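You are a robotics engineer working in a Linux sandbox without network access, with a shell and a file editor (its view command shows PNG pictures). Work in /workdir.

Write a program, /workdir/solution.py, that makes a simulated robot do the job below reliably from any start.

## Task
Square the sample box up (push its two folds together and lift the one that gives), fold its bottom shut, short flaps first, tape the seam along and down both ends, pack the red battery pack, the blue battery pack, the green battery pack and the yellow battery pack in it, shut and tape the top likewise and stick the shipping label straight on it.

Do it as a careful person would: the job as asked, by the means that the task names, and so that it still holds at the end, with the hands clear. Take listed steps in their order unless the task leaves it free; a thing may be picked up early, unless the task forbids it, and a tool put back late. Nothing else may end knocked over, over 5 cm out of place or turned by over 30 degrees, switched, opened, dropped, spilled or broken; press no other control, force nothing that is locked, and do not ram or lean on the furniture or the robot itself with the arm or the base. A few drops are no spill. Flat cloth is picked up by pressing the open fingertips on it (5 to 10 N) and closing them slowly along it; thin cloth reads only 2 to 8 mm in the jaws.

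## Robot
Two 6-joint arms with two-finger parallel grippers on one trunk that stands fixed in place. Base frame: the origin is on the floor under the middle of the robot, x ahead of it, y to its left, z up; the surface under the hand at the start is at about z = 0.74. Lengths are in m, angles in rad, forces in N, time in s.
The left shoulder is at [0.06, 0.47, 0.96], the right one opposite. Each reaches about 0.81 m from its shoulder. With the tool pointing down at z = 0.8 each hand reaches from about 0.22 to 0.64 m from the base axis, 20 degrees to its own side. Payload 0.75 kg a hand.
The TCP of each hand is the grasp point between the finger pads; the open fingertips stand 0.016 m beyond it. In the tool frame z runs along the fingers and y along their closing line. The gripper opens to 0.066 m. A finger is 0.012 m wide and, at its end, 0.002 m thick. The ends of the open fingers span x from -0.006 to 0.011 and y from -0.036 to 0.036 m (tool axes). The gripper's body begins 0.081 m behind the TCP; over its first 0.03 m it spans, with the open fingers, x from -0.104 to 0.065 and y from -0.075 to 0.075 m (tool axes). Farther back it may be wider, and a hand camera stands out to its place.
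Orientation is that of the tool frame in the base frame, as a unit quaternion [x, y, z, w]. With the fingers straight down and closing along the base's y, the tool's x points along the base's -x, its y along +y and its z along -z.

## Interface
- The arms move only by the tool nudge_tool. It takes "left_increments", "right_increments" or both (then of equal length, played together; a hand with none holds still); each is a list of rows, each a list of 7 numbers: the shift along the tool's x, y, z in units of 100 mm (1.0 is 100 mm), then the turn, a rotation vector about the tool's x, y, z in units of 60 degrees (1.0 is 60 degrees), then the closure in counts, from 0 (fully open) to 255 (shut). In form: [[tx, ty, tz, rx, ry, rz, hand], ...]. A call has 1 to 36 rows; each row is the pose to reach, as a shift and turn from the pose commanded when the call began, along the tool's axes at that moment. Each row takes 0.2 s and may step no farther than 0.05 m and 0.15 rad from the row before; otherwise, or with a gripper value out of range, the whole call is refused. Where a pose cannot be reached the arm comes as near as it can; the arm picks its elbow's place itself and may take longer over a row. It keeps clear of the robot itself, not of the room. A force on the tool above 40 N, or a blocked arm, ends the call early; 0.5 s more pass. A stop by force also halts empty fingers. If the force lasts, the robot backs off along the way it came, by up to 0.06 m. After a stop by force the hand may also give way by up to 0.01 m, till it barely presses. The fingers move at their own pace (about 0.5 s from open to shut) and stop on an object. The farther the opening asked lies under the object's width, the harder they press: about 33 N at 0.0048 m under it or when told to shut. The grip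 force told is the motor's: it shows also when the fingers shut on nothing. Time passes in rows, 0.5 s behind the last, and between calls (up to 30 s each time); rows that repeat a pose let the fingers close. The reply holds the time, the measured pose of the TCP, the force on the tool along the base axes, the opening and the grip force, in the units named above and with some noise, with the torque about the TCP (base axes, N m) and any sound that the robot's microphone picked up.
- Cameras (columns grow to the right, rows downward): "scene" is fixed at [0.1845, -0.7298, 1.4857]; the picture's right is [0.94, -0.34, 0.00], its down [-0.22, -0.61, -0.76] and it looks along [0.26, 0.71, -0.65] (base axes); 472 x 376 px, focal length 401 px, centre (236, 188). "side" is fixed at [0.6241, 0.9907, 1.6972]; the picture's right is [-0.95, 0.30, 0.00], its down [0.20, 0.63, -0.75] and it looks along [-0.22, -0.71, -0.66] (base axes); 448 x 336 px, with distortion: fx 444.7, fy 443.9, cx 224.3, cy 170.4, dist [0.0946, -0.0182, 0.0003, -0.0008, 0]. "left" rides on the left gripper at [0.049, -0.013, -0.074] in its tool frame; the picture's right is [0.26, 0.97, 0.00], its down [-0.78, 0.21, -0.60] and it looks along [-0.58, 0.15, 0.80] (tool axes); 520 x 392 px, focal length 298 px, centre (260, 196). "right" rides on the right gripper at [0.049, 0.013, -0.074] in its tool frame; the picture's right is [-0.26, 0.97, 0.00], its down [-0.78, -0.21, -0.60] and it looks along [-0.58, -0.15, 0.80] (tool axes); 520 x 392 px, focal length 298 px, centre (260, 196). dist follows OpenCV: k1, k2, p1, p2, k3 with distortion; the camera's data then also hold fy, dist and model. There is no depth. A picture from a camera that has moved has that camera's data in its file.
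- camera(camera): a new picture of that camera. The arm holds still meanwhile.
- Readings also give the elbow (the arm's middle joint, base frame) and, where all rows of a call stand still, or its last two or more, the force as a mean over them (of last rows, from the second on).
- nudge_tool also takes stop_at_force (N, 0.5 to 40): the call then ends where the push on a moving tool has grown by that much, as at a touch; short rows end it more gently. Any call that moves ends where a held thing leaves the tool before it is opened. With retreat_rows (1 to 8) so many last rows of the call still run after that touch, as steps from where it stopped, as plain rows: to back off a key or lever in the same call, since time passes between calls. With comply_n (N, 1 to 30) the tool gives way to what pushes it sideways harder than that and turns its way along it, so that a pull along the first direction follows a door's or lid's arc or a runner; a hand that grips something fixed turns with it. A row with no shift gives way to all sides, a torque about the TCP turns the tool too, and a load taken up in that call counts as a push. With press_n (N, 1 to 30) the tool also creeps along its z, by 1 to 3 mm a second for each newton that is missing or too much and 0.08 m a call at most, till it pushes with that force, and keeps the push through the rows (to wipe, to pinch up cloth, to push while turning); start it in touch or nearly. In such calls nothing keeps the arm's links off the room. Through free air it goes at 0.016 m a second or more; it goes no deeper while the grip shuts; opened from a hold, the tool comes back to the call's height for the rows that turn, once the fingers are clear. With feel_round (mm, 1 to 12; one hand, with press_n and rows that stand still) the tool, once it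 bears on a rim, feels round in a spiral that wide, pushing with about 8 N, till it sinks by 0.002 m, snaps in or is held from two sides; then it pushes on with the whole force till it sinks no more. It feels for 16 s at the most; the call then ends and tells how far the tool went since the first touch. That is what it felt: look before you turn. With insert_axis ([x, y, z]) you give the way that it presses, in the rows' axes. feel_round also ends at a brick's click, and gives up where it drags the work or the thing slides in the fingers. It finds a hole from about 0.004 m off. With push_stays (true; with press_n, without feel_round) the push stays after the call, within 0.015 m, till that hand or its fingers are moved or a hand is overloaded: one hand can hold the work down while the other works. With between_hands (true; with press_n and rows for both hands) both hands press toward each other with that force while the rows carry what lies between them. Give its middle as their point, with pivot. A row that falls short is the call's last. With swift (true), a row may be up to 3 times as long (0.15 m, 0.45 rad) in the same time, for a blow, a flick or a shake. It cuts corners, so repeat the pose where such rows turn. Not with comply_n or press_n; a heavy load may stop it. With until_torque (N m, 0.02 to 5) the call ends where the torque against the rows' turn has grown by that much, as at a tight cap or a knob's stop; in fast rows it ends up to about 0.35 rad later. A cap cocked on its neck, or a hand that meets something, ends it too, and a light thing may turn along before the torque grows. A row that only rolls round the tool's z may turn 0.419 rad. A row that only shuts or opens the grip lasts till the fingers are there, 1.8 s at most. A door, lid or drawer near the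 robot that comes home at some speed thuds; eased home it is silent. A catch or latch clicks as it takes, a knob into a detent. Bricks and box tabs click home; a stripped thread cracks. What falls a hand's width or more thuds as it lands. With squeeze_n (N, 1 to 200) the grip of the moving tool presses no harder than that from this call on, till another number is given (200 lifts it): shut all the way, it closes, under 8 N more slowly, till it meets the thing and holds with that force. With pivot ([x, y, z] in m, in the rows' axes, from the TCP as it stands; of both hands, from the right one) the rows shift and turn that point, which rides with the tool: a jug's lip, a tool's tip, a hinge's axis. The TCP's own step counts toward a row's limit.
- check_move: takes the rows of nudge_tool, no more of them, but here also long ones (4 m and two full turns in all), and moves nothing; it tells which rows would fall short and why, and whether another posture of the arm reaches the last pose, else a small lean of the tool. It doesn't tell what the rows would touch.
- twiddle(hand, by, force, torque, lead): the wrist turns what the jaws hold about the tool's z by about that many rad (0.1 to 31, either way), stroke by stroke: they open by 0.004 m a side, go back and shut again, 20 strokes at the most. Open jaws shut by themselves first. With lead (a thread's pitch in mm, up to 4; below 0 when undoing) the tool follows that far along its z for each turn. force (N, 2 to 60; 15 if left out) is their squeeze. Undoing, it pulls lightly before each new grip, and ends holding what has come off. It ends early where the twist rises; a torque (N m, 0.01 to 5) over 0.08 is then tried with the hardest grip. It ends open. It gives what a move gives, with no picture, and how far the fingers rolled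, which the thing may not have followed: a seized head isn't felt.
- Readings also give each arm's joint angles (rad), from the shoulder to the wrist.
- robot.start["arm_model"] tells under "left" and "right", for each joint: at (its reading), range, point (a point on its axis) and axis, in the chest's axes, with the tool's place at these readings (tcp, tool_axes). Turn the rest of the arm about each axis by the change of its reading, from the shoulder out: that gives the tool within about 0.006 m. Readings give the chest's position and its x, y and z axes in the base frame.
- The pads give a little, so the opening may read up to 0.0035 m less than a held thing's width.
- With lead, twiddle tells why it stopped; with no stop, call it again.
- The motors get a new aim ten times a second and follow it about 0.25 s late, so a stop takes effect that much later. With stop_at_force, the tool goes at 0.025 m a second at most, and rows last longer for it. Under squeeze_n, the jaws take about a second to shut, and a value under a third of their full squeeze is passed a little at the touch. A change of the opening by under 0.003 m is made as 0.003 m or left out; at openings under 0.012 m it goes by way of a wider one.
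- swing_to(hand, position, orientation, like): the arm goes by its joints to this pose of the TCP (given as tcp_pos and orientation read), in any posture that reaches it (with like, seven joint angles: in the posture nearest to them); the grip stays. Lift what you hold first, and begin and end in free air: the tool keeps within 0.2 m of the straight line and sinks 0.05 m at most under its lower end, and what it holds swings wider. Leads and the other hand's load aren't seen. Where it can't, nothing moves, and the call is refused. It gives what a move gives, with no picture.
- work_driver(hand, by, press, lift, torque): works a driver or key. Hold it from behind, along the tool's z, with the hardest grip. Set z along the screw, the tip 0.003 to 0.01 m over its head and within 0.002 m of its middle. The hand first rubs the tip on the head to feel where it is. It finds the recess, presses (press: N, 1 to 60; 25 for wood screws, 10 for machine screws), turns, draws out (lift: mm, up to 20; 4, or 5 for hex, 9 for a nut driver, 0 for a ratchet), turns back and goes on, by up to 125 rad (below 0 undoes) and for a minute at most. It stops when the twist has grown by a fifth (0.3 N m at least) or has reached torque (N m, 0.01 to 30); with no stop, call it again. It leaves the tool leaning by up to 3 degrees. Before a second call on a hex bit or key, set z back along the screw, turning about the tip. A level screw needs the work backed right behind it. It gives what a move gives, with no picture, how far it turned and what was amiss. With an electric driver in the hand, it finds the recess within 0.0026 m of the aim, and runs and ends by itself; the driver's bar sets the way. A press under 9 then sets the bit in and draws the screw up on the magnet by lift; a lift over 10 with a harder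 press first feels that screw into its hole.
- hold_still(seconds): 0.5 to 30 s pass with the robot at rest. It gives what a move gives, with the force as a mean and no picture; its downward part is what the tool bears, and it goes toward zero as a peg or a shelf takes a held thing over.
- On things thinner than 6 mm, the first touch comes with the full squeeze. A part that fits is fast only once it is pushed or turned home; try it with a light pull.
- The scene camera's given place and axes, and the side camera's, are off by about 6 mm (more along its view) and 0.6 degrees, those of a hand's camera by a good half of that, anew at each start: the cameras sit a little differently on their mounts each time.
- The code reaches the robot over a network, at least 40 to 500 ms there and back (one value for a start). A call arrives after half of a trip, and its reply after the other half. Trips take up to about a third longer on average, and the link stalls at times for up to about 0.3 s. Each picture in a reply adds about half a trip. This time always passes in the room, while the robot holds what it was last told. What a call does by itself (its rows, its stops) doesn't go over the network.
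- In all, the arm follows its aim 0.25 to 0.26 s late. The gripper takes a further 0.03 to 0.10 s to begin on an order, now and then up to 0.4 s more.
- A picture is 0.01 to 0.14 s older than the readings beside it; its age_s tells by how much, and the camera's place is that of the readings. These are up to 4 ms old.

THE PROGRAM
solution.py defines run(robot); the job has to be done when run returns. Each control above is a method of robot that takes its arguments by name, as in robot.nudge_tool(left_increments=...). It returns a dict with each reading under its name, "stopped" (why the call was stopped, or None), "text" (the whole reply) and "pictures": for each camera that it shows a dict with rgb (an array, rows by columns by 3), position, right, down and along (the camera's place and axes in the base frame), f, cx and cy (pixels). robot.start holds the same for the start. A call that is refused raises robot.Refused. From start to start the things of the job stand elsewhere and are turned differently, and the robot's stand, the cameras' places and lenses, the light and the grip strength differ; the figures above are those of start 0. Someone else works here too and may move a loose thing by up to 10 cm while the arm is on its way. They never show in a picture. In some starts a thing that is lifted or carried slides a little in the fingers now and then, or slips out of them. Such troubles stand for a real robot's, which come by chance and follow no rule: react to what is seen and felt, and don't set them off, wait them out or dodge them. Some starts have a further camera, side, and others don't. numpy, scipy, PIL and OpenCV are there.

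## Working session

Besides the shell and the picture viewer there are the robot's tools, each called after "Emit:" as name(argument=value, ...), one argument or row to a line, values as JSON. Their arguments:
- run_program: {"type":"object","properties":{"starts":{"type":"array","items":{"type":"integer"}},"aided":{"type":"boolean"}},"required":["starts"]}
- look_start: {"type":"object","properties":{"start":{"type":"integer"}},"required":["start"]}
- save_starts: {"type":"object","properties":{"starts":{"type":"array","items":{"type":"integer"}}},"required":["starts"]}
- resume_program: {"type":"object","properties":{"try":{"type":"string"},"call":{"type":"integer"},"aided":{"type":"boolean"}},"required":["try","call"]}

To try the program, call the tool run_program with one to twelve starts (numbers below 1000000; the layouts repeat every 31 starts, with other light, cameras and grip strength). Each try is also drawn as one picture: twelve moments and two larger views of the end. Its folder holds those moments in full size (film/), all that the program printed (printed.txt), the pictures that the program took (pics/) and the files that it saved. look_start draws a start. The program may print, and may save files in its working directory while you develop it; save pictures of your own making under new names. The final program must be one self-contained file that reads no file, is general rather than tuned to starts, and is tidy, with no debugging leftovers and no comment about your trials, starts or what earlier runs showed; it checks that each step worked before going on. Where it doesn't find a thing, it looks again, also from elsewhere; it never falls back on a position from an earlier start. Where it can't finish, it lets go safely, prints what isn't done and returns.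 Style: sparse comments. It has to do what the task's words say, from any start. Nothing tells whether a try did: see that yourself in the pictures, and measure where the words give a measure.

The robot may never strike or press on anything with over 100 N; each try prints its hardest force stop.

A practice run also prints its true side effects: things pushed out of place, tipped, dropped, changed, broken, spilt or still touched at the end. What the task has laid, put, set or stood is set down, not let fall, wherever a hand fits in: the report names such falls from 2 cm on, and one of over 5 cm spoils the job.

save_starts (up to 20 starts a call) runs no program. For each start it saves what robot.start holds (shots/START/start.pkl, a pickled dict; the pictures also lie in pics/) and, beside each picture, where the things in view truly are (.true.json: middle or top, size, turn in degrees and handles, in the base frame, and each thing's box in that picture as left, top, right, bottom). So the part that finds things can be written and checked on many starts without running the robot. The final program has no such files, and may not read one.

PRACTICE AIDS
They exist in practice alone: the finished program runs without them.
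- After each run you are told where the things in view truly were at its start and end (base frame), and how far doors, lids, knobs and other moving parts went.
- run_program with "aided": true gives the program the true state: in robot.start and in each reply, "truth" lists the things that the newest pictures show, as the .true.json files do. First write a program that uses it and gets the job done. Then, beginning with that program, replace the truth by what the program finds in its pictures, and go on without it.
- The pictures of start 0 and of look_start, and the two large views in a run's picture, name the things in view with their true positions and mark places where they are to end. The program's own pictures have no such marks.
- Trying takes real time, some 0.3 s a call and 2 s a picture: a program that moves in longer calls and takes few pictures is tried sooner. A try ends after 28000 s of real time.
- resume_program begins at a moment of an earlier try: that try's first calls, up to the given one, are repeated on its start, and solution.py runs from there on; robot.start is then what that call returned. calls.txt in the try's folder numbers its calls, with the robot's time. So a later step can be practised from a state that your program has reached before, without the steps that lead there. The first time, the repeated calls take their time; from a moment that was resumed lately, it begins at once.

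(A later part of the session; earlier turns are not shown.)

```bash
cd /workdir; cat p/d_cal.py; sed -n 1,420p p/e_job.py
```

```text
# ---------------------------------------------------------------- calibration

class Fingers:
    """The outline of the open fingers, as it shifts with the camera's place on the hand."""
    CORNERS = np.array([[0.017, 0.0506, -0.025], [0.0086, 0.033, 0.0155], [-0.0014, 0.033, 0.0155],
                        [-0.0215, 0.0385, -0.04]])
    SPREAD = np.repeat([0.003, 0.0035], 3)

    def __init__(self, eye):
        self.eye = eye
        both = self.CORNERS, self.CORNERS * [1, -1, 1]
        self.points, self.ways = strokes([(a + (b - a) * 0.08, b + (a - b) * 0.08) for P in both
                                          for a, b in zip(P, P[1:])], 0.002)

    def camera(self, x):
        return pose(self.eye[:3, 3] + x[:3], turn(x[3:], 1) @ self.eye[:3, :3])

    def lines(self, x):
        T = self.eye @ inv(self.camera(x))
        return apply(T, self.points), self.ways @ T[:3, :3].T

    def visible(self, x, points, view):
        return np.ones(len(points), bool)

    def free(self, view):
        mask = np.ones(view.rgb.shape[:2], np.float32)
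        for k in (1, -1):
            C = self.CORNERS * [1, k, 1]
            hull = np.vstack([C[1:3], C[1] + (C[0] - C[1]) * 1.7, C[2] + (C[3] - C[2]) * 1.7, [0.01, 0.045 * k, -0.08]])
            cv2.fillConvexPoly(mask, cv2.convexHull(view.project(hull).round().astype(np.int32)), 0)
        return cv2.erode(mask, np.ones((9, 9)), borderValue=0)


def feature_tracks(views):
    """Features, found in the views as seen from straight above, that several views share."""
    sift, marks, groups = cv2.SIFT_create(1500, contrastThreshold=0.015), [], {}
    grid = ground_map(TABLE + 0.015, 0.001)
    for view in views:
        uv = view.project(grid)
        near = (sample(view.free, uv) > 0.99) & (np.linalg.norm(grid - view.place[:3, 3], axis=-1) < 0.65)
        points, codes = sift.detectAndCompute(sample(cv2.cvtColor(view.rgb, cv2.COLOR_RGB2GRAY), uv),
                                              cv2.erode(near.astype(np.uint8), np.ones((9, 9))))
        spots = grid[0, 0] + np.array([[p.pt[1] - 0.25, p.pt[0] - 0.25, 0] for p in points]).reshape(-1, 3) * 0.001
        marks.append((spots, view.project(spots), np.array([p.angle for p in points]), codes))

    def root(key):
        while groups.setdefault(key, key) != key:
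            key = groups[key]
        return key

    for (i, a), (j, b) in combinations(enumerate(marks), 2):
        if min(len(a[0]), len(b[0])) < 10:
            continue
        close = np.linalg.norm(a[0][:, None] - b[0], axis=-1) < 0.12
        close &= np.abs(wrap(a[2][:, None] - b[2], 360)) < 30
        pairs = np.array([(m[0].queryIdx, m[0].trainIdx)
                          for m in cv2.BFMatcher().knnMatch(a[3], b[3], 2, close.astype(np.uint8))
                          if len(m) == 2 and m[0].distance < min(0.72 * m[1].distance, 250)])
        if len(pairs) < 10:
            continue
        _, good = cv2.findEssentialMat(a[1][pairs[:, 0]], b[1][pairs[:, 1]], views[i].f, tuple(views[i].middle),
                                       cv2.RANSAC, 0.999, 0.8)
        if good is not None and good.sum() >= 9:
            for m, n in pairs[good.ravel() > 0]:
                groups[root((i, m))] = root((j, n))
    tracks = {}
    for key in list(groups):
        tracks.setdefault(root(key), []).append(key)
    tracks = [t for t in tracks.values() if len(t) >= 3 and len({i for i, _ in t}) == len(t)]
    return np.array([(n, i, *marks[i][1][k]) for n, t in enumerate(tracks) for i, k in t]).reshape(-1, 4)


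def calibrate(arms, shots):
    """Fits joint offsets, base errors and camera places to shots, each (hand, posture, view)."""
    spread = np.r_[0.003, 0.01, 0.01, 0.04, 0.02, 0.04, np.repeat([0.005, 0.008], 3), Fingers.SPREAD]
    views = [view for *_, view in shots]
    x, outlines = np.zeros((2, 18)), []
    for k, h in enumerate(HANDS):
        fingers, own = Fingers(arms[h].eye), [v for hand, _, v in shots if hand == h]
        view = View(dict(own[0].picture, rgb=np.mean([v.rgb for v in own], 0)), fingers.eye)
        x[k, 12:] = snap([view], fingers, np.zeros(6), Fingers.SPREAD, (30, 20, 10, 5, 3, 2))[0]
        outlines.append((fingers, view, *view.edges(*fingers.lines(x[k, 12:]), 2)))
        arms[h].free = fingers.free(View(view.picture, fingers.camera(x[k, 12:])))
        for v in own:
            v.free *= arms[h].free

    def adopt(x):
        for h, p, (fingers, *_) in zip(HANDS, x.reshape(2, 18), outlines):
            arm = arms[h]
            arm.offsets, arm.eye = p[:6], fingers.camera(p[12:])
            arm.mount = shift(about(arm.base, turn(p[9:12], 1)), p[6:9])
        for h, q, view in shots:
            view.place = arms[h].tool(q) @ arms[h].eye

    adopt(x)
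    seen = feature_tracks(views)
    if len(seen) < 300:
        raise Trouble('the pictures show too little to calibrate the arms')
    point, shot = seen[:, :2].astype(int).T
    slopes = np.c_[(seen[:, 2:] - views[0].middle) / views[0].f, np.ones(len(seen))]

    def misses(x, weight):
        adopt(x)
        C = np.array([v.place for v in views])[shot]
        ray = unit(np.einsum('nij,nj->ni', C[:, :3, :3], slopes))
        across = (np.eye(3) - ray[:, :, None] * ray[:, None]) * weight[:, None, None]
        A, b = np.zeros((point[-1] + 1, 3, 3)) + 1e-6 * np.eye(3), np.zeros((point[-1] + 1, 3, 1))
        np.add.at(A, point, across)
        np.add.at(b, point, across @ C[:, :3, 3:])
        p = np.einsum('nji,nj->ni', C[:, :3, :3], np.linalg.solve(A, b)[point, :, 0] - C[:, :3, 3])
        return (p[:, :2] / np.maximum(p[:, 2:], 0.1) - slopes[:, :2]) * views[0].f

    def residuals(x, weight):
        rims = [((v.project(fingers.lines(p[12:])[0]) - uv) * n).sum(1) * w
                for p, (fingers, v, uv, n, w) in zip(x.reshape(2, 18), outlines)]
        return np.r_[(misses(x, weight) * np.sqrt(weight)[:, None]).ravel(), rims[0], rims[1], x / np.tile(spread, 2)]

    x, weight = x.ravel(), np.ones(len(seen))
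    for scale in (20, 8, 3, 1.5, 0.8, 0.6, 0.6):
        for _ in range(2):
            error = np.linalg.norm(misses(x, weight), axis=1)
            weight = 1 / (1 + (error / scale) ** 2) ** 2 / max(1, scale) + 1e-4
        x = least_squares(residuals, x, x_scale=np.tile(spread, 2), max_nfev=3, args=(weight,)).x
    adopt(x)


# ---------------------------------------------------------------- the job

PACKS = 'red', 'blue', 'green', 'yellow'
FLAT_STATION = np.array([0.375, -0.125, rad(-90)])
FOLD_STATION = np.array([0.365, -0.045, rad(90)])
TAPE_STATION = np.array([0.362, -0.04, 0])
PACK_STATION = np.array([0.365, -0.015, rad(2)])
WORK_AREA = flat(0.36, -0.14, 0), (0.15, 0.235, 1)
HALF_LENGTH, HALF_WIDTH = Carton.LONG + Carton.BOARD, Carton.WIDE + Carton.BOARD
SURVEY = {'left': [[-0.43, 0.46, 1.76, 1.05, 1.83, 0.33], [0.18, -0.12, 2.21, 1.17, 0.63, 0.8],
                   [-0.18, 0.9, 0.92, 1.21, 1.79, 1.51], [0.31, 0.81, 0.83, 1.1, 1.19, 1.62],
                   [1.19, 0.75, 0.73, -0.37, 1.66, 2.35], [1.32, 0.36, 1.27, -0.22, 1.68, 1.35],
                   [0.98, -0.1, 2.42, -1.92, 0.52, -0.39], [1.35, -0.42, 2.39, -1.03, 0.76, -1.27],
                   [1.3, 0.96, 0.66, -1.1, 1.85, -1.86], [0.21, 0.39, 1.34, 0.43, 1.64, -1.08],
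                   [0.82, 0.19, 1.59, -0.26, 1.78, -0.61]],
          'right': [[0.54, -0.13, 2.4, 1.71, 0.45, -0.16], [0.04, 0.83, 0.81, 1.1, 1.87, 0.85],
                    [0.13, -0.11, 2.15, 0.74, 0.37, 2.58], [1.29, 0.08, 2.03, -0.75, 0.35, 2.57],
                    [0.34, 0.98, 0.52, 0.77, 1.58, 2.57], [1.33, 0.7, 0.57, -0.18, 1.93, 1.05],
                    [1.07, -0.03, 2.41, -1.97, 0.47, -0.27], [1.17, 0.98, 0.53, -0.93, 1.8, -1.09],
                    [0.99, 0.46, 1.28, -0.41, 1.92, -1.16], [0.27, 0.87, 0.76, 0.77, 1.8, -0.22],
                    [-0.09, 0.01, 1.77, 0.11, 1.45, 0.69]]}


def up(T, height):
    return shift(T, Z * height)


def dots(half, spacing=0.02):
    """Points spread over a level rectangle."""
    return np.array(list(product(*[np.linspace(-w, w, int(2 * w / spacing) + 2) for w in half[:2]], [0])))


class Bench:
    """Where the things on the table are, as last seen."""

    def __init__(self, rig):
        self.rig, self.model, self.at = rig, {}, {}

    def note(self, name, model, x):
        self.model[name], self.at[name] = model, np.array(x, float)
        self.rig.blocks[name] = model.bulk(self.at[name])

    def place(self, name):
        return self.model[name].place(self.at[name])

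    def scan(self):
        rig, shots = self.rig, []
        for h in HANDS:
            rig.park(h)
        for h in HANDS:
            for q in np.array(SURVEY[h]):
                if rig.room(h, q)[0] > 0:
                    rig.go(h, q)
                    view, q = rig.shoot(h)
                    shots.append((h, q, view))
            rig.park(h)
        return shots

    def survey(self):
        rig, shots = self.rig, self.scan()
        calibrate(rig.arm, shots)
        views = [view for *_, view in shots]
        things = {'box': (FlatCarton(), np.r_[FLAT_STATION, FlatCarton.REST]), 'gun': (Gun(), [0.45, -0.55, 0, 0]),
                  'label': (Label(), [0.6, 0.1, 0, 0]), **{name: (Pack(name), [0.45, 0.1, 0, 0]) for name in PACKS}}
        fits = {name: model.fit(views, np.array(x, float), 0.45) for name, (model, x) in things.items()}
        heights = [snap(views, things[name][0], x, np.r_[0.01, 0.01, 0.1, 0.02, [0.002] * (len(x) - 4)],
                        (10, 7, 5, 3, 2, 2))[0][[0, 1, 3]] for name, (x, _) in fits.items()]
        self.level(np.array(heights), views)
        for name, (x, _) in fits.items():
            self.note(name, things[name][0], things[name][0].refine(views, x * (np.arange(len(x)) != 3))[0])
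        grid, wood, seen = top_view(views, 'brown', TABLE, 0.005)
        bare = (wood > 0.6) & seen
        for name in ('box',) + PACKS:
            bare |= outside(rig.blocks[name][0], grid) < 0.012
        self.bare = cv2.distanceTransform(cv2.morphologyEx(bare.astype(np.uint8), cv2.MORPH_CLOSE, np.ones((3, 3))),
                                          cv2.DIST_L2, 5) * 0.005
        rig.floor = 0.79

    def level(self, heights, views):
        """Corrects the calibration so that the things lie on a level table at its height."""
        A = np.c_[np.ones(len(heights)), heights[:, 0] - 0.45, heights[:, 1]]
        z, sx, sy = least_squares(lambda p: np.r_[(A @ p - heights[:, 2]) / 0.001, p / [0.02, 0.015, 0.015]],
                                  np.zeros(3), loss='soft_l1').x
        M = inv(up(about(np.array([0.45, 0, TABLE]), turn([sy, -sx, 0], 1)), z))
        for arm in self.rig.arm.values():
            arm.mount = M @ arm.mount
        for view in views:
            view.place = M @ view.place

    def find(self, name, *guesses, hands=HANDS):
        """Looks at a thing, from new places if need be; guesses are (model, parameters). Tells which one holds."""
        guesses = [(model, np.array(x, float)) for model, x in guesses or [(self.model[name], self.at[name])]]
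        self.rig.blocks[name] = [block for model, x in guesses for block in model.bulk(x)]
        enough = guesses[0][0].enough
        for attempt in range(3):
            views = self.watch(*guesses[0], hands, attempt) if attempt < 2 else [view for *_, view in self.scan()]
            fits = [(*model.fit(views, x, 0.01), k) for k, (model, x) in enumerate(guesses)]
            x, score, k = max(fits, key=lambda fit: fit[1])
            if score < enough + 0.2:
                fits += [(*guesses[i][0].fit(views, guesses[i][1], 0.14 if attempt < 2 else 0.6), i)
                         for i in {0, 1 % len(guesses), k, len(guesses) - 1}]
                x, score, k = max(fits, key=lambda fit: fit[1])
            if score > enough:
                self.note(name, guesses[k][0], x)
                return k
        raise Trouble('the %s is not to be seen' % name)

    def watch(self, model, x, hands, attempt):
        """A view for each of the hands from its side, by the other hand if it cannot get there."""
        target, far, views = model.place(x)[:3, 3], (0.24 if isinstance(model, Slab) else 0.37) + 0.04 * attempt, []
        for h, k in zip(hands, (1, -1)):
            way = lean([0.55 + k * (0.5 - attempt), -SIDE[h], 0], 35) if len(hands) > 1 or attempt else None
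            if hands == [h, h]:
                way = lean([k, (0.6 * attempt - 0.3) * SIDE[h], 0], 16)
            try:
                views.append(self.rig.look(h, target, way, far))
            except Trouble:
                self.rig.park(h)
                views.append(self.rig.look(OTHER[h], target, way, far))
        return views

    def unmoved(self, name, h):
        """A last look from just over the thing."""
        view = self.rig.shoot(h)[0]
        model, before = self.model[name], self.at[name]
        x, share = snap([view], model, before, model.spread * 0.3, (12, 8, 5, 3, 3))
        return share * model.likeness([view], x) > 0.6 * model.enough + 0.04 and np.linalg.norm((x - before)[:2]) < 0.005

    def room(self, points, skip=(), blocks=()):
        """How far points on the table are from the things."""
        blocks = list(blocks) + [block for name in self.model if name not in skip for block in self.rig.blocks[name]]
        return np.min([np.min([outside(block, points + Z * z) for z in (0.01, 0.075)], 0) for block in blocks], 0)

    def bareness(self, points):
        """How far points on the table are from its edges and from the things that are no part of the job."""
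        return sample(self.bare, ((points - ground_map(TABLE, 0.005)[0, 0]) / 0.005)[..., 1::-1])


class Job:
    def __init__(self, robot):
        self.rig = Rig(robot)
        self.bench = Bench(self.rig)
        self.holding, self.packed, self.expected = {}, [], []
        self.berth, self.gun_home, self.gun_handled = None, None, False

    def attempt(self, action, *args):
        for count in range(4):
            try:
                if count and 'box' in self.bench.at:
                    self.find_box()
                    if self.berth is not None and self.flaps()[:2].max() < 62:
                        self.slide_box(self.berth)
                return action(*args)
            except Trouble as trouble:
                print('trouble:', trouble)
                self.recover()
        raise Trouble('four attempts have failed')

    def recover(self):
        """Sets down what is held and takes the hands away."""
        for h in HANDS:
            self.rig.arm[h].point = TIP
            with suppress(Trouble):
                self.lift(h)
        for h in HANDS:
            with suppress(Trouble):
                if h in self.holding:
                    self.holding.pop(h)()
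                self.rig.park(h)

    def lift(self, h):
        rig = self.rig
        for rise in (0.1, 0.05, 0.02):
            q = rig.arm[h].moved(rig.goal[h], rise * unit(Z - 0.5 * rig.aim(h)[:3, 2] * [1, 1, 0]))
            if rig.arm[h].margin(q) > 0:
                return rig.sweep(h, q, step=0.015)

    # ------------------------------------------------------------ packs

    def nearer(self, point):
        return min(HANDS, key=lambda h: np.linalg.norm(point - self.rig.arm[h].base))

    def find_pack(self, name):
        """It may also lie higher or lower than was thought."""
        bench = self.bench
        heights = [bench.model[name].height] + [Pack.THICK * k for k in (1, 2, 3)]
        heights = [z for k, z in enumerate(heights) if k == 0 or abs(z - heights[0]) > 0.01]
        bench.find(name, *[(Pack(name, z), bench.at[name]) for z in heights], hands=[self.nearer(bench.place(name)[:3, 3])] * 2)

    def grips(self, name, pitches):
        """Tool poses relative to the pack, and their costs."""
        P = self.bench.place(name)
        for pitch, k, along in product(pitches, (1, -1), (0, -0.015, 0.015)):
            tips = apply(P, [[along + x, y, -0.01] for x in (-0.008, 0.008) for y in (-0.038, 0.038)])
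            crowding = max(0, 0.006 - self.bench.room(tips, [name]).min())
            yield tip([along, 0, -0.005], lean(X, pitch), k * Y), abs(pitch) / 40 + 25 * abs(along) + 150 * crowding

    def upright_reach(self, points, h):
        return np.linalg.norm((points - self.rig.arm[h].base)[..., :2], axis=-1) < 0.57

    def table_spots(self, name, h, aside=True):
        """Costs, poses and heights for a pack in easy reach and, if it is to lie aside, out of the way of the work."""
        bench, here = self.bench, self.at(name)
        spots = np.array(list(product(np.arange(0.23, 0.62, 0.01), np.arange(-0.4, 0.45, 0.01), np.arange(6) * np.pi / 6)))
        middles = spots * [1, 1, 0] + Z * TABLE
        good = self.upright_reach(middles, h) & (np.linalg.norm(spots[:, :2] - here[:2], axis=1) > 0.02)
        good &= bench.room(middles, ('box', 'gun') + PACKS) > 0.07
        good &= (outside(self.open_box(), middles) > 0.09) | (not aside)
        spots, middles = spots[good], middles[good]
        spots[:, 2] = here[2] + wrap(spots[:, 2] - here[2], np.pi)
        body, fingers = (local @ turn(Z, spots[:, 2]).transpose(0, 2, 1) + middles[:, None]
                         for local in (dots(bench.model[name].half), dots((0.008, 0.04), 1)))
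        room = np.min([bench.room(body, [name], [WORK_AREA] * aside).min(1), bench.bareness(body).min(1) - 0.003,
                       bench.room(fingers, [name]).min(1), bench.bareness(fingers).min(1)], 0)
        cost = np.linalg.norm((spots - here) * [1, 1, 0.03], axis=1) + 6 * np.maximum(0, 0.015 - room)
        return [(cost[k], spots[k], Pack.THICK) for k in np.argsort(cost) if room[k] > 0.003]

    def free_spots(self, name, h):
        """A few places out of the way, on the table or on a pack that is to be packed later."""
        found = self.table_spots(name, h)[:24:6]
        for base in PACKS[PACKS.index(name) + 1:]:
            x, height = self.at(base), self.bench.model[base].height + Pack.THICK
            x = np.r_[x[:2], self.at(name)[2] + wrap(x[2] - self.at(name)[2], np.pi)]
            if not self.in_the_way(base) and self.upright_reach(x * [1, 1, 0], h) and not self.covered(base):
                found.append((0.1 + 10 * height + 3 * max(0, 0.2 - x[1]), x, height))
        return found

    def covered(self, name):
        return any(self.bench.model[other].height > self.bench.model[name].height
                   and np.linalg.norm(self.at(other)[:2] - self.at(name)[:2]) < 0.03 for other in PACKS)

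    def at(self, name):
        return self.bench.at[name][:3]

    def in_the_way(self, name):
        P = self.bench.place(name)
        return (outside(WORK_AREA, apply(P, dots(self.bench.model[name].half))).min() < 0
                or outside(self.open_box(), P[:3, 3]) < 0.08)

    def easiest(self, options, skip=()):
        """Of options (hand, path, cost, ...): the one that is easiest to do, and its first posture."""
        found = []
        for h in HANDS:
            own = [option for option in options if option[0] == h]
            try:
                k, q, cost = self.rig.choose(h, [option[1] for option in own], [option[2] for option in own],
                                             (*skip, OTHER[h]))
                found.append((cost, own[k], q))
            except Trouble:
                pass
        return min(found, key=lambda e: e[0])[1:] if found else (None, None)

    def approach(self, name, option, q):
        """Brings the hand to the second pose of its path and checks that the thing is still there."""
        rig, (h, path, *_) = self.rig, option
        rig.park(OTHER[h])
        rig.go(h, q, OPEN)
        rig.follow({h: path[1]})
        rig.settle(h)
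        if self.bench.unmoved(name, h):
            return True
        rig.follow({h: path[0]})
        return False

    def carry(self, name, option, q):
        """Takes a pack along a path: over, near, grip, ..., near, down. Tells whether it was there to be taken."""
        rig, (h, path, _, model, x) = self.rig, option
        if not self.approach(name, option, q):
            return False
        rig.follow({h: path[2]}, step=0.01)
        rig.settle(h, tries=1, near=0.002)
        rig.jaws(h, SHUT)
        held = inv(path[2]) @ self.bench.place(name)

        def gripped():
            return 0.044 < rig.width[h] < 0.056

        def set_down(*way):
            for T in way[:-1]:
                if not gripped():
                    raise Trouble('the %s pack is not in the fingers' % name)
                rig.follow({h: T})
            rig.settle(h)
            rig.follow({h: up(way[-1], -0.002)}, step=0.004, rest=1)

        def let_go():
            rig.arm[h].carry()
            rig.jaws(h, OPEN)

        rig.arm[h].carry([[k * 0.035, 0, 0.01, 0.032] for k in (-1, 0, 1)], 1.8)
        try:
            set_down(*path[3:])
        except Trouble as trouble:
            print('trouble:', trouble)
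            rig.wait(1)
            if gripped():
                set_down(*[up(T, 0.925 - T[2, 3]) for T in (rig.aim(h), path[2])], up(path[2], 0.008), path[2])
            self.bench.note(name, self.bench.model[name], np.r_[plan(rig.now(h) @ held), 0])
            let_go()
            self.lift(h)
            return False
        self.bench.note(name, model, np.r_[x, 0])
        let_go()
        rig.follow({h: path[-2:-4:-1]})
        return True

    def carries(self, name, goals):
        """Options for carrying a pack to the goals, low over the other packs, or over the label if that is near."""
        P, grips = self.bench.place(name), list(self.grips(name, (0, -12, 12, -25, 25, -40, 40)))
        low = TABLE + 0.03 + max(self.bench.model[other].height for other in PACKS if other not in self.packed)
        for h, cost, x, height in goals:
            D = flat(*x, TABLE + height - Pack.THICK / 2)
            way = np.linspace(P[:3, 3], D[:3, 3], 15) * [1, 1, 0] + Z * TABLE
            level = low if self.bench.room(way, ('box', 'gun') + PACKS).min() > 0.07 else TABLE + 0.11
            for L, more in grips:
                A, E = P @ L, D @ L
                high = [up(T, level - S[2, 3]) for T, S in ((A, P), (E, D))]
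                yield h, [up(A, 0.08), up(A, 0.035), A, *high, up(E, 0.008), E], 4 * cost + more, Pack(name, height), x

    def set_aside(self, name):
        """Where no hand can do it at once, the pack is carried or dragged to a place from which one can."""
        goals = [(h, *spot) for h in HANDS for spot in self.free_spots(name, h)]
        if not goals:
            raise Trouble('there is no room for the %s pack' % name)
        relays = self.table_spots(name, min(goals, key=lambda goal: goal[1])[0], not self.in_the_way(name))
        for choices in (goals, [(h, *spot) for h in HANDS for spot in relays[:48:12]]):
            option, q = self.easiest(list(self.carries(name, choices)), [name])
            if option:
                return self.carry(name, option, q)

        def effort(spot):
            way = np.vstack([apply(flat(*x), dots(self.bench.model[name].half)) for x in np.linspace(self.at(name), spot[1], 9)])
            return spot[0] + 30 * max(0, 0.003 - self.bench.room(way, [name]).min())

        if not relays:
            raise Trouble('there is no room for the %s pack' % name)
        return self.drag(name, [min(relays[:600:3], key=effort)[1]])

    def tidy(self, needed):
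        """Sets packs aside, the last to be packed first, so that they can lie on one another if room is short."""
        for _ in range(12):
            names = [name for name in PACKS[::-1] if needed(name) and not self.covered(name)]
            if not names:
                return
            name = next((name for name in names if any(self.free_spots(name, h) for h in HANDS)), None)
            if name is None:
                raise Trouble('there is no room for the packs')
            self.find_pack(name)
            if needed(name) and self.set_aside(name):
                self.find_pack(name)
        raise Trouble('the packs cannot be set aside')

    def far_off(self, name):
        x = self.at(name) * [1, 1, 0]
        return min(np.linalg.norm((x - arm.base)[:2]) for arm in self.rig.arm.values()) > 0.585

    def pack(self, name):
        """The packs go crosswise in one stack, between the short flaps."""
        bench = self.bench
        if self.in_box(name):
            return
        self.find_box()
        top, a, b = self.rim()
        model = Pack(name, Carton.BOARD + Pack.THICK * (len(self.packed) + 1))
        x = np.r_[top[:2], np.arctan2(b[1], b[0])]
        for _ in range(4):
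            self.find_pack(name)
            options = []
            for h, k, (L, cost) in product(HANDS, (1, -1), self.grips(name, [0])):
                A = bench.place(name) @ L
                D = tip(np.r_[top[:2], TABLE + model.height - 0.015], -Z, k * a)
                over = [up(shift(D, b * SIDE[h] * y), z - D[2, 3]) for y, z in ((0.07, 0.935), (0, 0.875))]
                out = up(shift(A, (self.rig.arm[h].base - A[:3, 3]) * [0.08, 0.08, 0]), 0.925 - A[2, 3])
                options.append((h, [up(A, 0.08), up(A, 0.035), A, up(A, 0.05), out, *over, up(D, 0.008), D], cost, model, x))
            option, q = self.easiest(options, [name])
            if not option:
                self.set_aside(name)
            elif self.carry(name, option, q):
                self.rig.follow({option[0]: option[1][5]})
            if self.in_box(name):
                return
        raise Trouble('the %s pack cannot be packed' % name)

    def in_box(self, name):
        """Looks into the box if the pack was last known to be near it."""
        middle = flat(*self.at('box'), TABLE + 0.05)
        if np.linalg.norm((self.at(name) - self.at('box'))[:2]) < 0.16:
            view = self.rig.look('left', middle[:3, 3], -Z, 0.3)
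            points = apply(middle, dots((0.1, 0.065), 0.004))
            if sample(shade(view.rgb, name) * view.free, view.project(points)).mean() > 0.04:
                self.packed.append(name)
                self.rig.blocks[name] = []
        return name in self.packed

    def drag(self, name, stations):
        """Slides a flat thing by pressing the open fingertips on it."""
        rig, here = self.rig, self.at(name)
        height = TABLE + self.bench.model[name].height
        options = []
        for h, tilt, k in product(HANDS, (0, -18, 18, -35, 35, -43, 43, -50, 50), (1, -1)):
            way = [flat(*x, height) @ tip([0, 0, 0], lean(Y, tilt), k * X) for x in (here, *stations)]
            options.append((h, [up(way[0], 0.08), up(way[0], 0.035), *way, up(way[-1], 0.07)], abs(tilt) / 25))
        option, q = self.easiest(options, [name])
        if not option:
            raise Trouble('the %s is out of reach' % name)
        if not self.approach(name, option, q):
            return False
        h, path, _ = option
        rig.follow({h: [path[2], (path[2], -7 * Z)]}, step=0.006)
        for A, B in zip(path[2:], path[3:-1]):
            force = 3 * unit(B[:3, 3] - A[:3, 3] + 1e-9) - 7 * Z
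            rig.follow({h: [(A, force), (B, force)]}, step=0.01, swing=0.05)
        rig.follow({h: path[-2:]}, step=0.012)
        self.bench.note(name, self.bench.model[name], np.r_[stations[-1], self.bench.at[name][3:]])
        return True

    def slide(self, name, holds, goal, opening):
        """Slides a thing over the table by the easiest of the holds, each a tool pose and a cost."""
```

```bash
cd /workdir; sed -n 421,760p p/e_job.py
```

```text
        rig, here, options = self.rig, self.at(name), []
        for h, (T, cost) in product(HANDS, holds):
            way = [up(flat(*x), 0.002) @ inv(flat(*here)) @ T for x in np.linspace(here, goal, 9)]
            options.append((h, [T @ pose(-0.07 * Z), T, *way], cost))
        option, q = self.easiest(options, [name])
        if not option:
            raise Trouble('the %s is out of reach' % name)
        h, (_, T, *way), _ = option
        rig.park(OTHER[h])
        rig.go(h, q, opening)
        rig.follow({h: T @ pose(-0.04 * Z)})
        rig.settle(h)
        rig.follow({h: T}, step=0.01)
        rig.jaws(h, SHUT)
        rig.follow({h: way}, step=0.008, swing=0.06)
        rig.settle(h, tries=1)
        rig.jaws(h, opening)
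        rig.follow({h: way[-1] @ pose(-0.07 * Z)})

    # ------------------------------------------------------------ the box

    def find_box(self):
        """Tells apart what the last action was expected to bring about and the state before it."""
        self.bench.find('box', *self.expected, (self.bench.model['box'], self.bench.at['box']))
        self.expected = []

    def flaps(self):
        return np.degrees(self.bench.at['box'][5:])

    def expect(self, long=None, short=None):
        x = self.bench.at['box'].copy()
        for k, angle in ((5, long), (7, short)):
            if angle is not None:
                x[k:k + 2] = rad(angle)
        self.expected = [(self.bench.model['box'], x)]

    def rim(self):
        """The middle of the upright box at the height of the long flaps' hinges, its length and its width axis."""
        B = self.bench.place('box')
        return B[:3, 3] + Z * Carton.RIM, B[:3, 0], B[:3, 1]

    def bring_box(self):
        goal = FLAT_STATION + Y * np.clip(self.at('gun')[1] + 0.46, -0.06, 0)
        for attempt in range(6):
            self.find_box()
            here = self.at('box')
            near_end = here[0] - 0.19 * np.cos(here[2])
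            if (np.abs(here - goal) < [0.014, 0.018, 0.26 + 0.03 * attempt]).all() and near_end > 0.338 - 0.003 * attempt:
                return
            beyond = goal + (goal - here) * [0.04, 0.08, 0] + Z * np.clip(goal[2] - here[2], -0.2, 0.2)
            ways = [[here + (beyond - here) * share, beyond]
                    for share in ([0.5, 0.5, 0.5], [0.9, 0.1, 0.9], [0.1, 0.9, 0.1], [0.9, 0.1, 0.1], [0.3, 0.3, 0.9])]

            def room(way):
                poses = [flat(*x) for a, b in zip([here] + way, way) for x in np.linspace(a, b, 7)[1:]]
                points = np.vstack([apply(T, dots((0.187, 0.121), 0.03)) for T in poses])
                return min(0.02, self.bench.room(points, ['box']).min())

            self.drag('box', max(ways, key=room))
        raise Trouble('the flat box does not come to its place')

    def choices(self, paths):
        return {h: self.rig.choose(h, paths[h], None, ('box', OTHER[h])) for h in HANDS}

    def both(self, paths, grips):
        """Brings both hands to the starts of their paths, each given as a list of choices; tells which were taken."""
        rig = self.rig
        for checked in (False, True):
            chosen = self.choices(paths)
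            if rig.room('left', chosen['left'][1])[0] < min(0.04, rig.room('left', chosen['left'][1], skip=['right'])[0]):
                rig.park('right')
            for h, grip in zip(HANDS, grips):
                rig.go(h, chosen[h][1], grip)
            if checked or self.confirm_box(HANDS):
                return {h: chosen[h][0] for h in HANDS}

    def confirm_box(self, hands):
        """Checks that the box is still there; tells whether the hands could see that without moving."""
        if any(self.bench.unmoved('box', h) for h in hands):
            return True
        before = self.at('box')
        self.bench.find('box', hands=hands)
        if (np.abs(self.at('box') - before) > [0.005, 0.005, 0.04]).any():
            raise Trouble('the box has been moved')
        return False

    def square(self):
        for attempt in range(5):
            x = self.bench.at['box']
            if -9 < np.degrees(x[4]) < 3.5 + attempt:
                return
            if x[4] > rad(80):
                self.bench.note('box', FlatCarton(), np.r_[x[:3], FlatCarton.REST])
                if np.abs(x[:2] - FLAT_STATION[:2]).max() > 0.07 or attempt > 1:
                    self.bring_box()
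            self.bend_box()
        raise Trouble('the box is not square')

    def bend_box(self):
        """The left hand stops one fold; the right pushes the other up, then holds the box bent past square."""
        rig, x = self.rig, self.bench.at['box']
        s, first = turn(Z, x[2]) @ X, 90 - np.degrees(x[4])
        c = np.r_[x[:2], TABLE] - s * Carton.WIDE * np.sin(x[4])

        def stop(d, z):
            return tip(c + s * (d - Carton.LONG) + Z * z, lean(s, 35), -s, TIP - 0.001 * Y)

        def fold(angle):
            return c + s * (Carton.LONG + 0.15 * np.cos(rad(angle))) + Z * (Carton.BOARD + 0.15 * np.sin(rad(angle)))

        def prod(angle, out=0.0, z=0.0):
            depth = np.interp(angle, [12, 35], [0.0005, 0.013])
            return tip(fold(angle) + s * out + Z * z, lean(-s, 20), -s, TIP - 0.033 * Y - depth * Z)

        def pushed(angle, force):
            return prod(angle), force * unit(c - Carton.LONG * s + Z * Carton.BOARD - fold(angle))

        def roof(angle, lift=0.0):
            p = fold(angle) - s * np.interp(angle, [90, 120], [0.06, 0.056]) + Z * (Carton.BOARD + lift)
            return tip(p, lean(-s, np.interp(angle, [100, 125], [14, 7])), -s, TIP + 0.033 * Y)

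        self.both({'left': [[stop(-0.005, 0.08), stop(0, 0)]],
                   'right': [[prod(first, 0.01, 0.07), prod(first), roof(90), roof(140)]]}, (SHUT, OPEN))
        rig.follow({'left': stop(-0.007, 0.008), 'right': prod(first, 0.012, 0.004)}, step=0.01)
        rig.settle(*HANDS)
        rig.follow({'left': [stop(-0.005, 0), (stop(-0.005, 0), -4 * Z)], 'right': [prod(first, 0.006)] * 2}, step=0.004)
        rig.settle('right')
        c = c - s * 0.004
        S = stop(-0.001, 0)
        self.expected = [(Carton('side'), np.r_[(c + s * Carton.WIDE * np.sin(a))[:2], x[2], 0, a, np.zeros(4)])
                         for a in rad([0, -9, 9, 20, 35, 50, 65])]

        def squeeze(*stations):
            """Gives the distance between the folds."""
            for angle, force in stations:
                rig.follow({'left': (S, max(0, force - 3) * s - 4 * Z), 'right': pushed(angle, force)}, step=0.004)
            return np.linalg.norm(apply(rig.now('left'), TIP) - apply(rig.now('right'), TIP - 0.033 * Y))

        def gives(start, force):
            squeeze((start, 0))
            rig.steer('right', s)
            if squeeze((start, force)) - squeeze((6, force), (12, 0.8 * force), (25, 8)) > 0.0035:
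                return True
            squeeze((12, 8), (2, 8), (2, 0))
            return False

        if first < 8 and not any(gives(*way) for way in ((2, 18), (1.4, 22), (2.6, 24))):
            raise Trouble('neither fold of the box gives')
        rig.follow({'left': [(S, -4 * Z)] * 4, 'right': [pushed(angle, 4) for angle in np.linspace(max(first, 40), 82, 4)]},
                   step=0.01)
        rig.follow({'right': [(roof(85), -2 * s), (roof(85), -2 * s - 5 * Z)]}, step=0.005)
        rig.follow({'left': [stop(-0.002, 0.002), stop(-0.05, 0.05), stop(-0.13, 0.2)]})
        for angle, force in ((95, 5), (110, 3), (125, 1), (137, 0)):
            rig.follow({'right': [(roof(angle - 7), -force * Z - s), (roof(angle), -force * Z)]}, step=0.01)
        rig.wait(np.clip(0.5 * (90 - first), 1, 5))
        rig.follow({'right': [roof(125, 0.002), roof(110, 0.005), roof(100, 0.015), roof(100, 0.08)]}, step=0.008)
        self.find_box()

    def tipping(self, model, goal, hold):
        """The motions of the box, the way from it to the left hand, and each hand's choice of holds and paths."""
        B, G = self.bench.place('box'), model.place(goal)
        lengthwise = abs(B[1, 0]) > 0.7
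        n = unit((B[:3, 0] if lengthwise else B[:3, 1]) * [1, 1, 0])
        n, half = n * np.sign(n[1]), HALF_LENGTH if lengthwise else HALF_WIDTH
        c = apply(B, hold)
        spin = wrap(goal[2] - np.arctan2(n[1], n[0]), np.pi / 2)
        end = G[:3, 3] + turn(Z, spin) @ turn(n, np.pi / 2) @ (c - B[:3, 3])
        stations = [(c + 0.012 * Z, 0), *[([0.355, c[1] + (end[1] - c[1]) * t, TABLE + 0.172], t) for t in np.linspace(0, 1, 7)],
                    (end + 0.012 * Z, 1), (end, 1)]
        motions = [pose(p, turn(Z, spin * t) @ turn(n, np.pi / 2 * t)) @ pose(-c) for p, t in stations]
        d, holds, paths = lean(np.cross(n, Z), 60), {h: [] for h in HANDS}, {h: [] for h in HANDS}
        for (h, k), slant, flip in product(SIDE.items(), (25, 33, 40), (1, -1)):
            z, y = d * np.sin(rad(slant)) - k * n * np.cos(rad(slant)), flip * np.cross(d, n)
            point = np.array([0.009 if frame(z, y)[:, 0] @ n * k < 0 else -0.003, 0, 0.016])
            T = tip(c + k * n * half, z, y, point)
            holds[h].append((T, point))
            paths[h].append([shift(T, k * n * 0.04 + Z * 0.1), T, *[M @ T for M in motions]])
        return motions, n, holds, paths

    def tip_box(self, model, station, hold):
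        """Takes the box between both hands, tips it a quarter turn away and sets it down as near the station as fits."""
        rig, bench = self.rig, self.bench
        self.berth = None
        if bench.model['box'].stance == model.stance:
            return
        for dy in (0, -0.03, -0.06, -0.09, -0.12, 0.03):
            goal = np.r_[station + Y * dy, np.zeros(6)]
            motions, n, holds, paths = self.tipping(model, goal, hold)
            with suppress(Trouble):
                self.choices(paths)
                break
        else:
            raise Trouble('there is no room to turn the box over')
        taken, T, self.expected = self.both(paths, (SHUT, OPEN)), {}, [(model, goal)]
        for h in HANDS:
            T[h], rig.arm[h].point = holds[h][taken[h]]

        def squeezed(M):
            return {h: (M @ T[h], -7 * k * M[:3, :3] @ n) for h, k in SIDE.items()}

        rig.follow({h: shift(T[h], k * n * 0.012) for h, k in SIDE.items()})
        rig.settle(*HANDS, near=0.002)
        rig.follow({h: [T[h], squeezed(np.eye(4))[h]] for h in HANDS}, step=0.005)
        rig.follow({h: [squeezed(M)[h] for M in motions[:-1]] for h in HANDS}, step=0.012, swing=0.07)
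        down = motions[-1]
        for h in HANDS:
            rig.steer(h, down[:3, :3] @ n)
        rig.follow(squeezed(down), step=0.004, rest=1)
        rig.follow({h: [shift(down @ T[h], k * down[:3, :3] @ n * y + Z * z) for y, z in ((0, 0), (0.015, 0), (0.05, 0.1))]
                    for h, k in SIDE.items()}, step=0.012)
        for h in HANDS:
            rig.arm[h].point = TIP
        self.find_box()
        if bench.model['box'] is not model:
            raise Trouble('the box did not turn over')

    def stand_up(self):
        self.tip_box(Carton('upright'), FOLD_STATION, np.zeros(3))

    def lay_on_end(self):
        self.tip_box(Carton('end', 90), np.array([0.35, self.at('box')[1], 0]), -0.015 * Z)

    def set_upright(self):
        self.tip_box(Carton('upright', 90), self.station(), -0.015 * Z)

    def station(self):
        """The place for packing, shifted if the tape gun would come near the label feeder."""
        spots = PACK_STATION + np.outer(np.arange(-4, 5) * 0.01, Y)
        heads = np.array([apply(flat(*x), dots((0.02, 0.035), 0.01) + X * (HALF_LENGTH + 0.035)) for x in spots])
        room = self.bench.room(heads, ('box', 'gun') + PACKS).min(1)
        return spots[np.argmin(np.abs(spots - PACK_STATION)[:, 1] + 3 * np.maximum(0, 0.012 - room))]

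    def open_box(self):
        return flat(*self.station()), (0.114, 0.127, 1)

    def slide_box(self, station):
        """Slides and turns the standing box by one long flap."""
        self.berth = station
        for _ in range(4):
            top, a, b = self.rim()
            here, model, x = self.at('box'), self.bench.model['box'], self.bench.at['box']
            goal = np.r_[station[:2], here[2] + wrap(station[2] - here[2] - 0.7, np.pi) + 0.7]
            if (np.abs(here - goal) < [0.008, 0.012, 0.06]).all():
                return
            holds = []
            for (side, angle), k in product(zip((b, -b), rad(self.flaps())), (1, -1)):
                T = tip(top + side * 0.0768 - lean(side, np.degrees(angle)) * 0.05, lean(side, np.degrees(angle) * 0.8), k * side)
                holds.append((T, 3 * abs(angle)))
            self.expected = [(model, np.r_[station, x[3:] if abs(goal[2] - station[2]) < 1 else x[[3, 4, 6, 5, 8, 7]]]),
                             (model, np.r_[(here + goal) / 2, x[3:]])]
            self.slide('box', holds, goal, 110 if self.flaps()[:2].max() < 25 else 160)
            self.find_box()
        raise Trouble('the box does not come to its place')

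    def fold_short_flaps(self):
        for attempt in range(4):
            if self.flaps()[2:].min() > 87 - attempt:
                return
            self.bend_short_flaps()
        raise Trouble('a short flap stands up again')

    def bend_short_flaps(self):
        """Both are held bent far in, so that they stay down."""
        rig = self.rig
        top, a, b = self.rim()
        top, first = top - Z * (Carton.RIM - Carton.LOW_RIM), np.clip(self.flaps()[2:].min() - 5, 0, 80)
        ends = {self.nearer(top + a): a, OTHER[self.nearer(top + a)]: -a}

        def press(h, angle, way=None):
            e, radius, (flip, more) = ends[h], np.interp(angle, [60, 130], [0.055, 0.042]), way or taken[h]
            n = e * np.cos(rad(angle)) + Z * np.sin(rad(angle))
            z = lean(-e, np.interp(angle, [95, 145], [20, 4]))
            if e[0] > 0.7:
                z = a * np.tan(rad(np.interp(angle, [0, 90, 130], [8, 0, -3]))) - Z
                z = z - SIDE[h] * b * np.tan(rad(more + np.interp(angle, [0, 60, 130], [32, 24, 14])))
            p = top + e * 0.1118 + (Z * np.cos(rad(angle)) - e * np.sin(rad(angle))) * radius + n * 0.003
            return tip(p, z, flip * a), -n * 0.16 / radius

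        def outside_flap(h, z, way=None):
            T, force = press(h, first, way)
            return shift(T, Z * z - 0.015 * unit(force))

        ways = list(product((1, -1), (0, 4)))
        paths = {h: [[outside_flap(h, 0.03 + first / 1500, way), outside_flap(h, 0, way)]
                     + [press(h, angle, way)[0] for angle in np.linspace(first, 152, 6)] for way in ways] for h in HANDS}
        taken = {h: ways[k] for h, k in self.both(paths, (SHUT, SHUT)).items()}
        self.expect(short=90)
        rig.follow({h: outside_flap(h, 0) for h in HANDS})
        rig.settle(*HANDS, near=0.002)
        rig.follow({h: [press(h, angle) for angle in np.linspace(first, 90, 7)] for h in HANDS}, step=0.008)
        for h in HANDS:
            rig.steer(h, Z)
        rig.follow({h: [press(h, angle) for angle in np.linspace(100, 152, 6)] for h in HANDS}, step=0.008)
        rig.wait(5 if first < 45 else 2)
        rig.follow({h: [press(h, 125)[0], press(h, 100)[0], shift(press(h, 90)[0], Z * 0.1 + k * Y * 0.04)]
                    for h, k in SIDE.items()}, step=0.01)
        self.find_box()

    def on_long_flap(self, h, angle, outer, slant):
        """The tool pose with the fingertips on the outer or inner face of a long flap, and the way to push."""
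        top, a, b = self.rim()
        e = SIDE[h] * b
        n = (e * np.cos(rad(angle)) + Z * np.sin(rad(angle))) * (1 if outer else -1)
        p = top + e * 0.0768 + (Z * np.cos(rad(angle)) - e * np.sin(rad(angle))) * 0.055 + n * (0.002 if outer else 0.004)
        return tip(p, lean(-e, slant), b), -n

    def fold_long_flaps(self):
        rig, first = self.rig, self.flaps()[:2].min()

        def press(h, angle, force=None):
            T, way = self.on_long_flap(h, angle, True, np.interp(angle, [-45, 0, 60], [55, 35, 30]))
            return T, way * (5 * np.clip((angle - first) / 60 + 0.1, 0, 1) if force is None else force)

        def off(h, y, z):
            return shift(press(h, first)[0], SIDE[h] * self.rim()[2] * y + Z * z)

        self.both({h: [[off(h, 0.05, 0.04), press(h, first)[0], press(h, 90)[0]]] for h in HANDS}, (SHUT, SHUT))
        self.expect(long=50, short=90)
        rig.follow({h: [off(h, 0.04, 0), shift(press(h, first)[0], -0.008 * press(h, first, 1)[1])] for h in HANDS})
        rig.settle(*HANDS, near=0.002)
        rig.follow({h: [press(h, angle) for angle in np.linspace(first, 80, 13)] + [press(h, 90), press(h, 90, 11)]
                    for h in HANDS}, step=0.008, rest=1)
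        rig.follow({h: [press(h, angle)[0] for angle in (85, 65, 45)] + [shift(press(h, 45)[0], Z * 0.06 + k * Y * 0.1)]
                    for h, k in SIDE.items()}, step=0.012)
        self.find_box()
        if self.flaps()[:2].min() < 38:
            raise Trouble('a long flap stands up again')

    def spread_long_flaps(self):
        rig = self.rig

        def press(h, angle):
            T, way = self.on_long_flap(h, angle, False, np.interp(angle, [-60, 0], [35, 20]))
            return T, way * 4 * np.clip(-angle / 50, 0, 1)

        def inside(h, z):
            return shift(press(h, 0)[0], Z * z - SIDE[h] * self.rim()[2] * 0.012)

        self.both({h: [[inside(h, 0.05), inside(h, 0), press(h, -85)[0]]] for h in HANDS}, (SHUT, SHUT))
        self.expect(long=-40)
```

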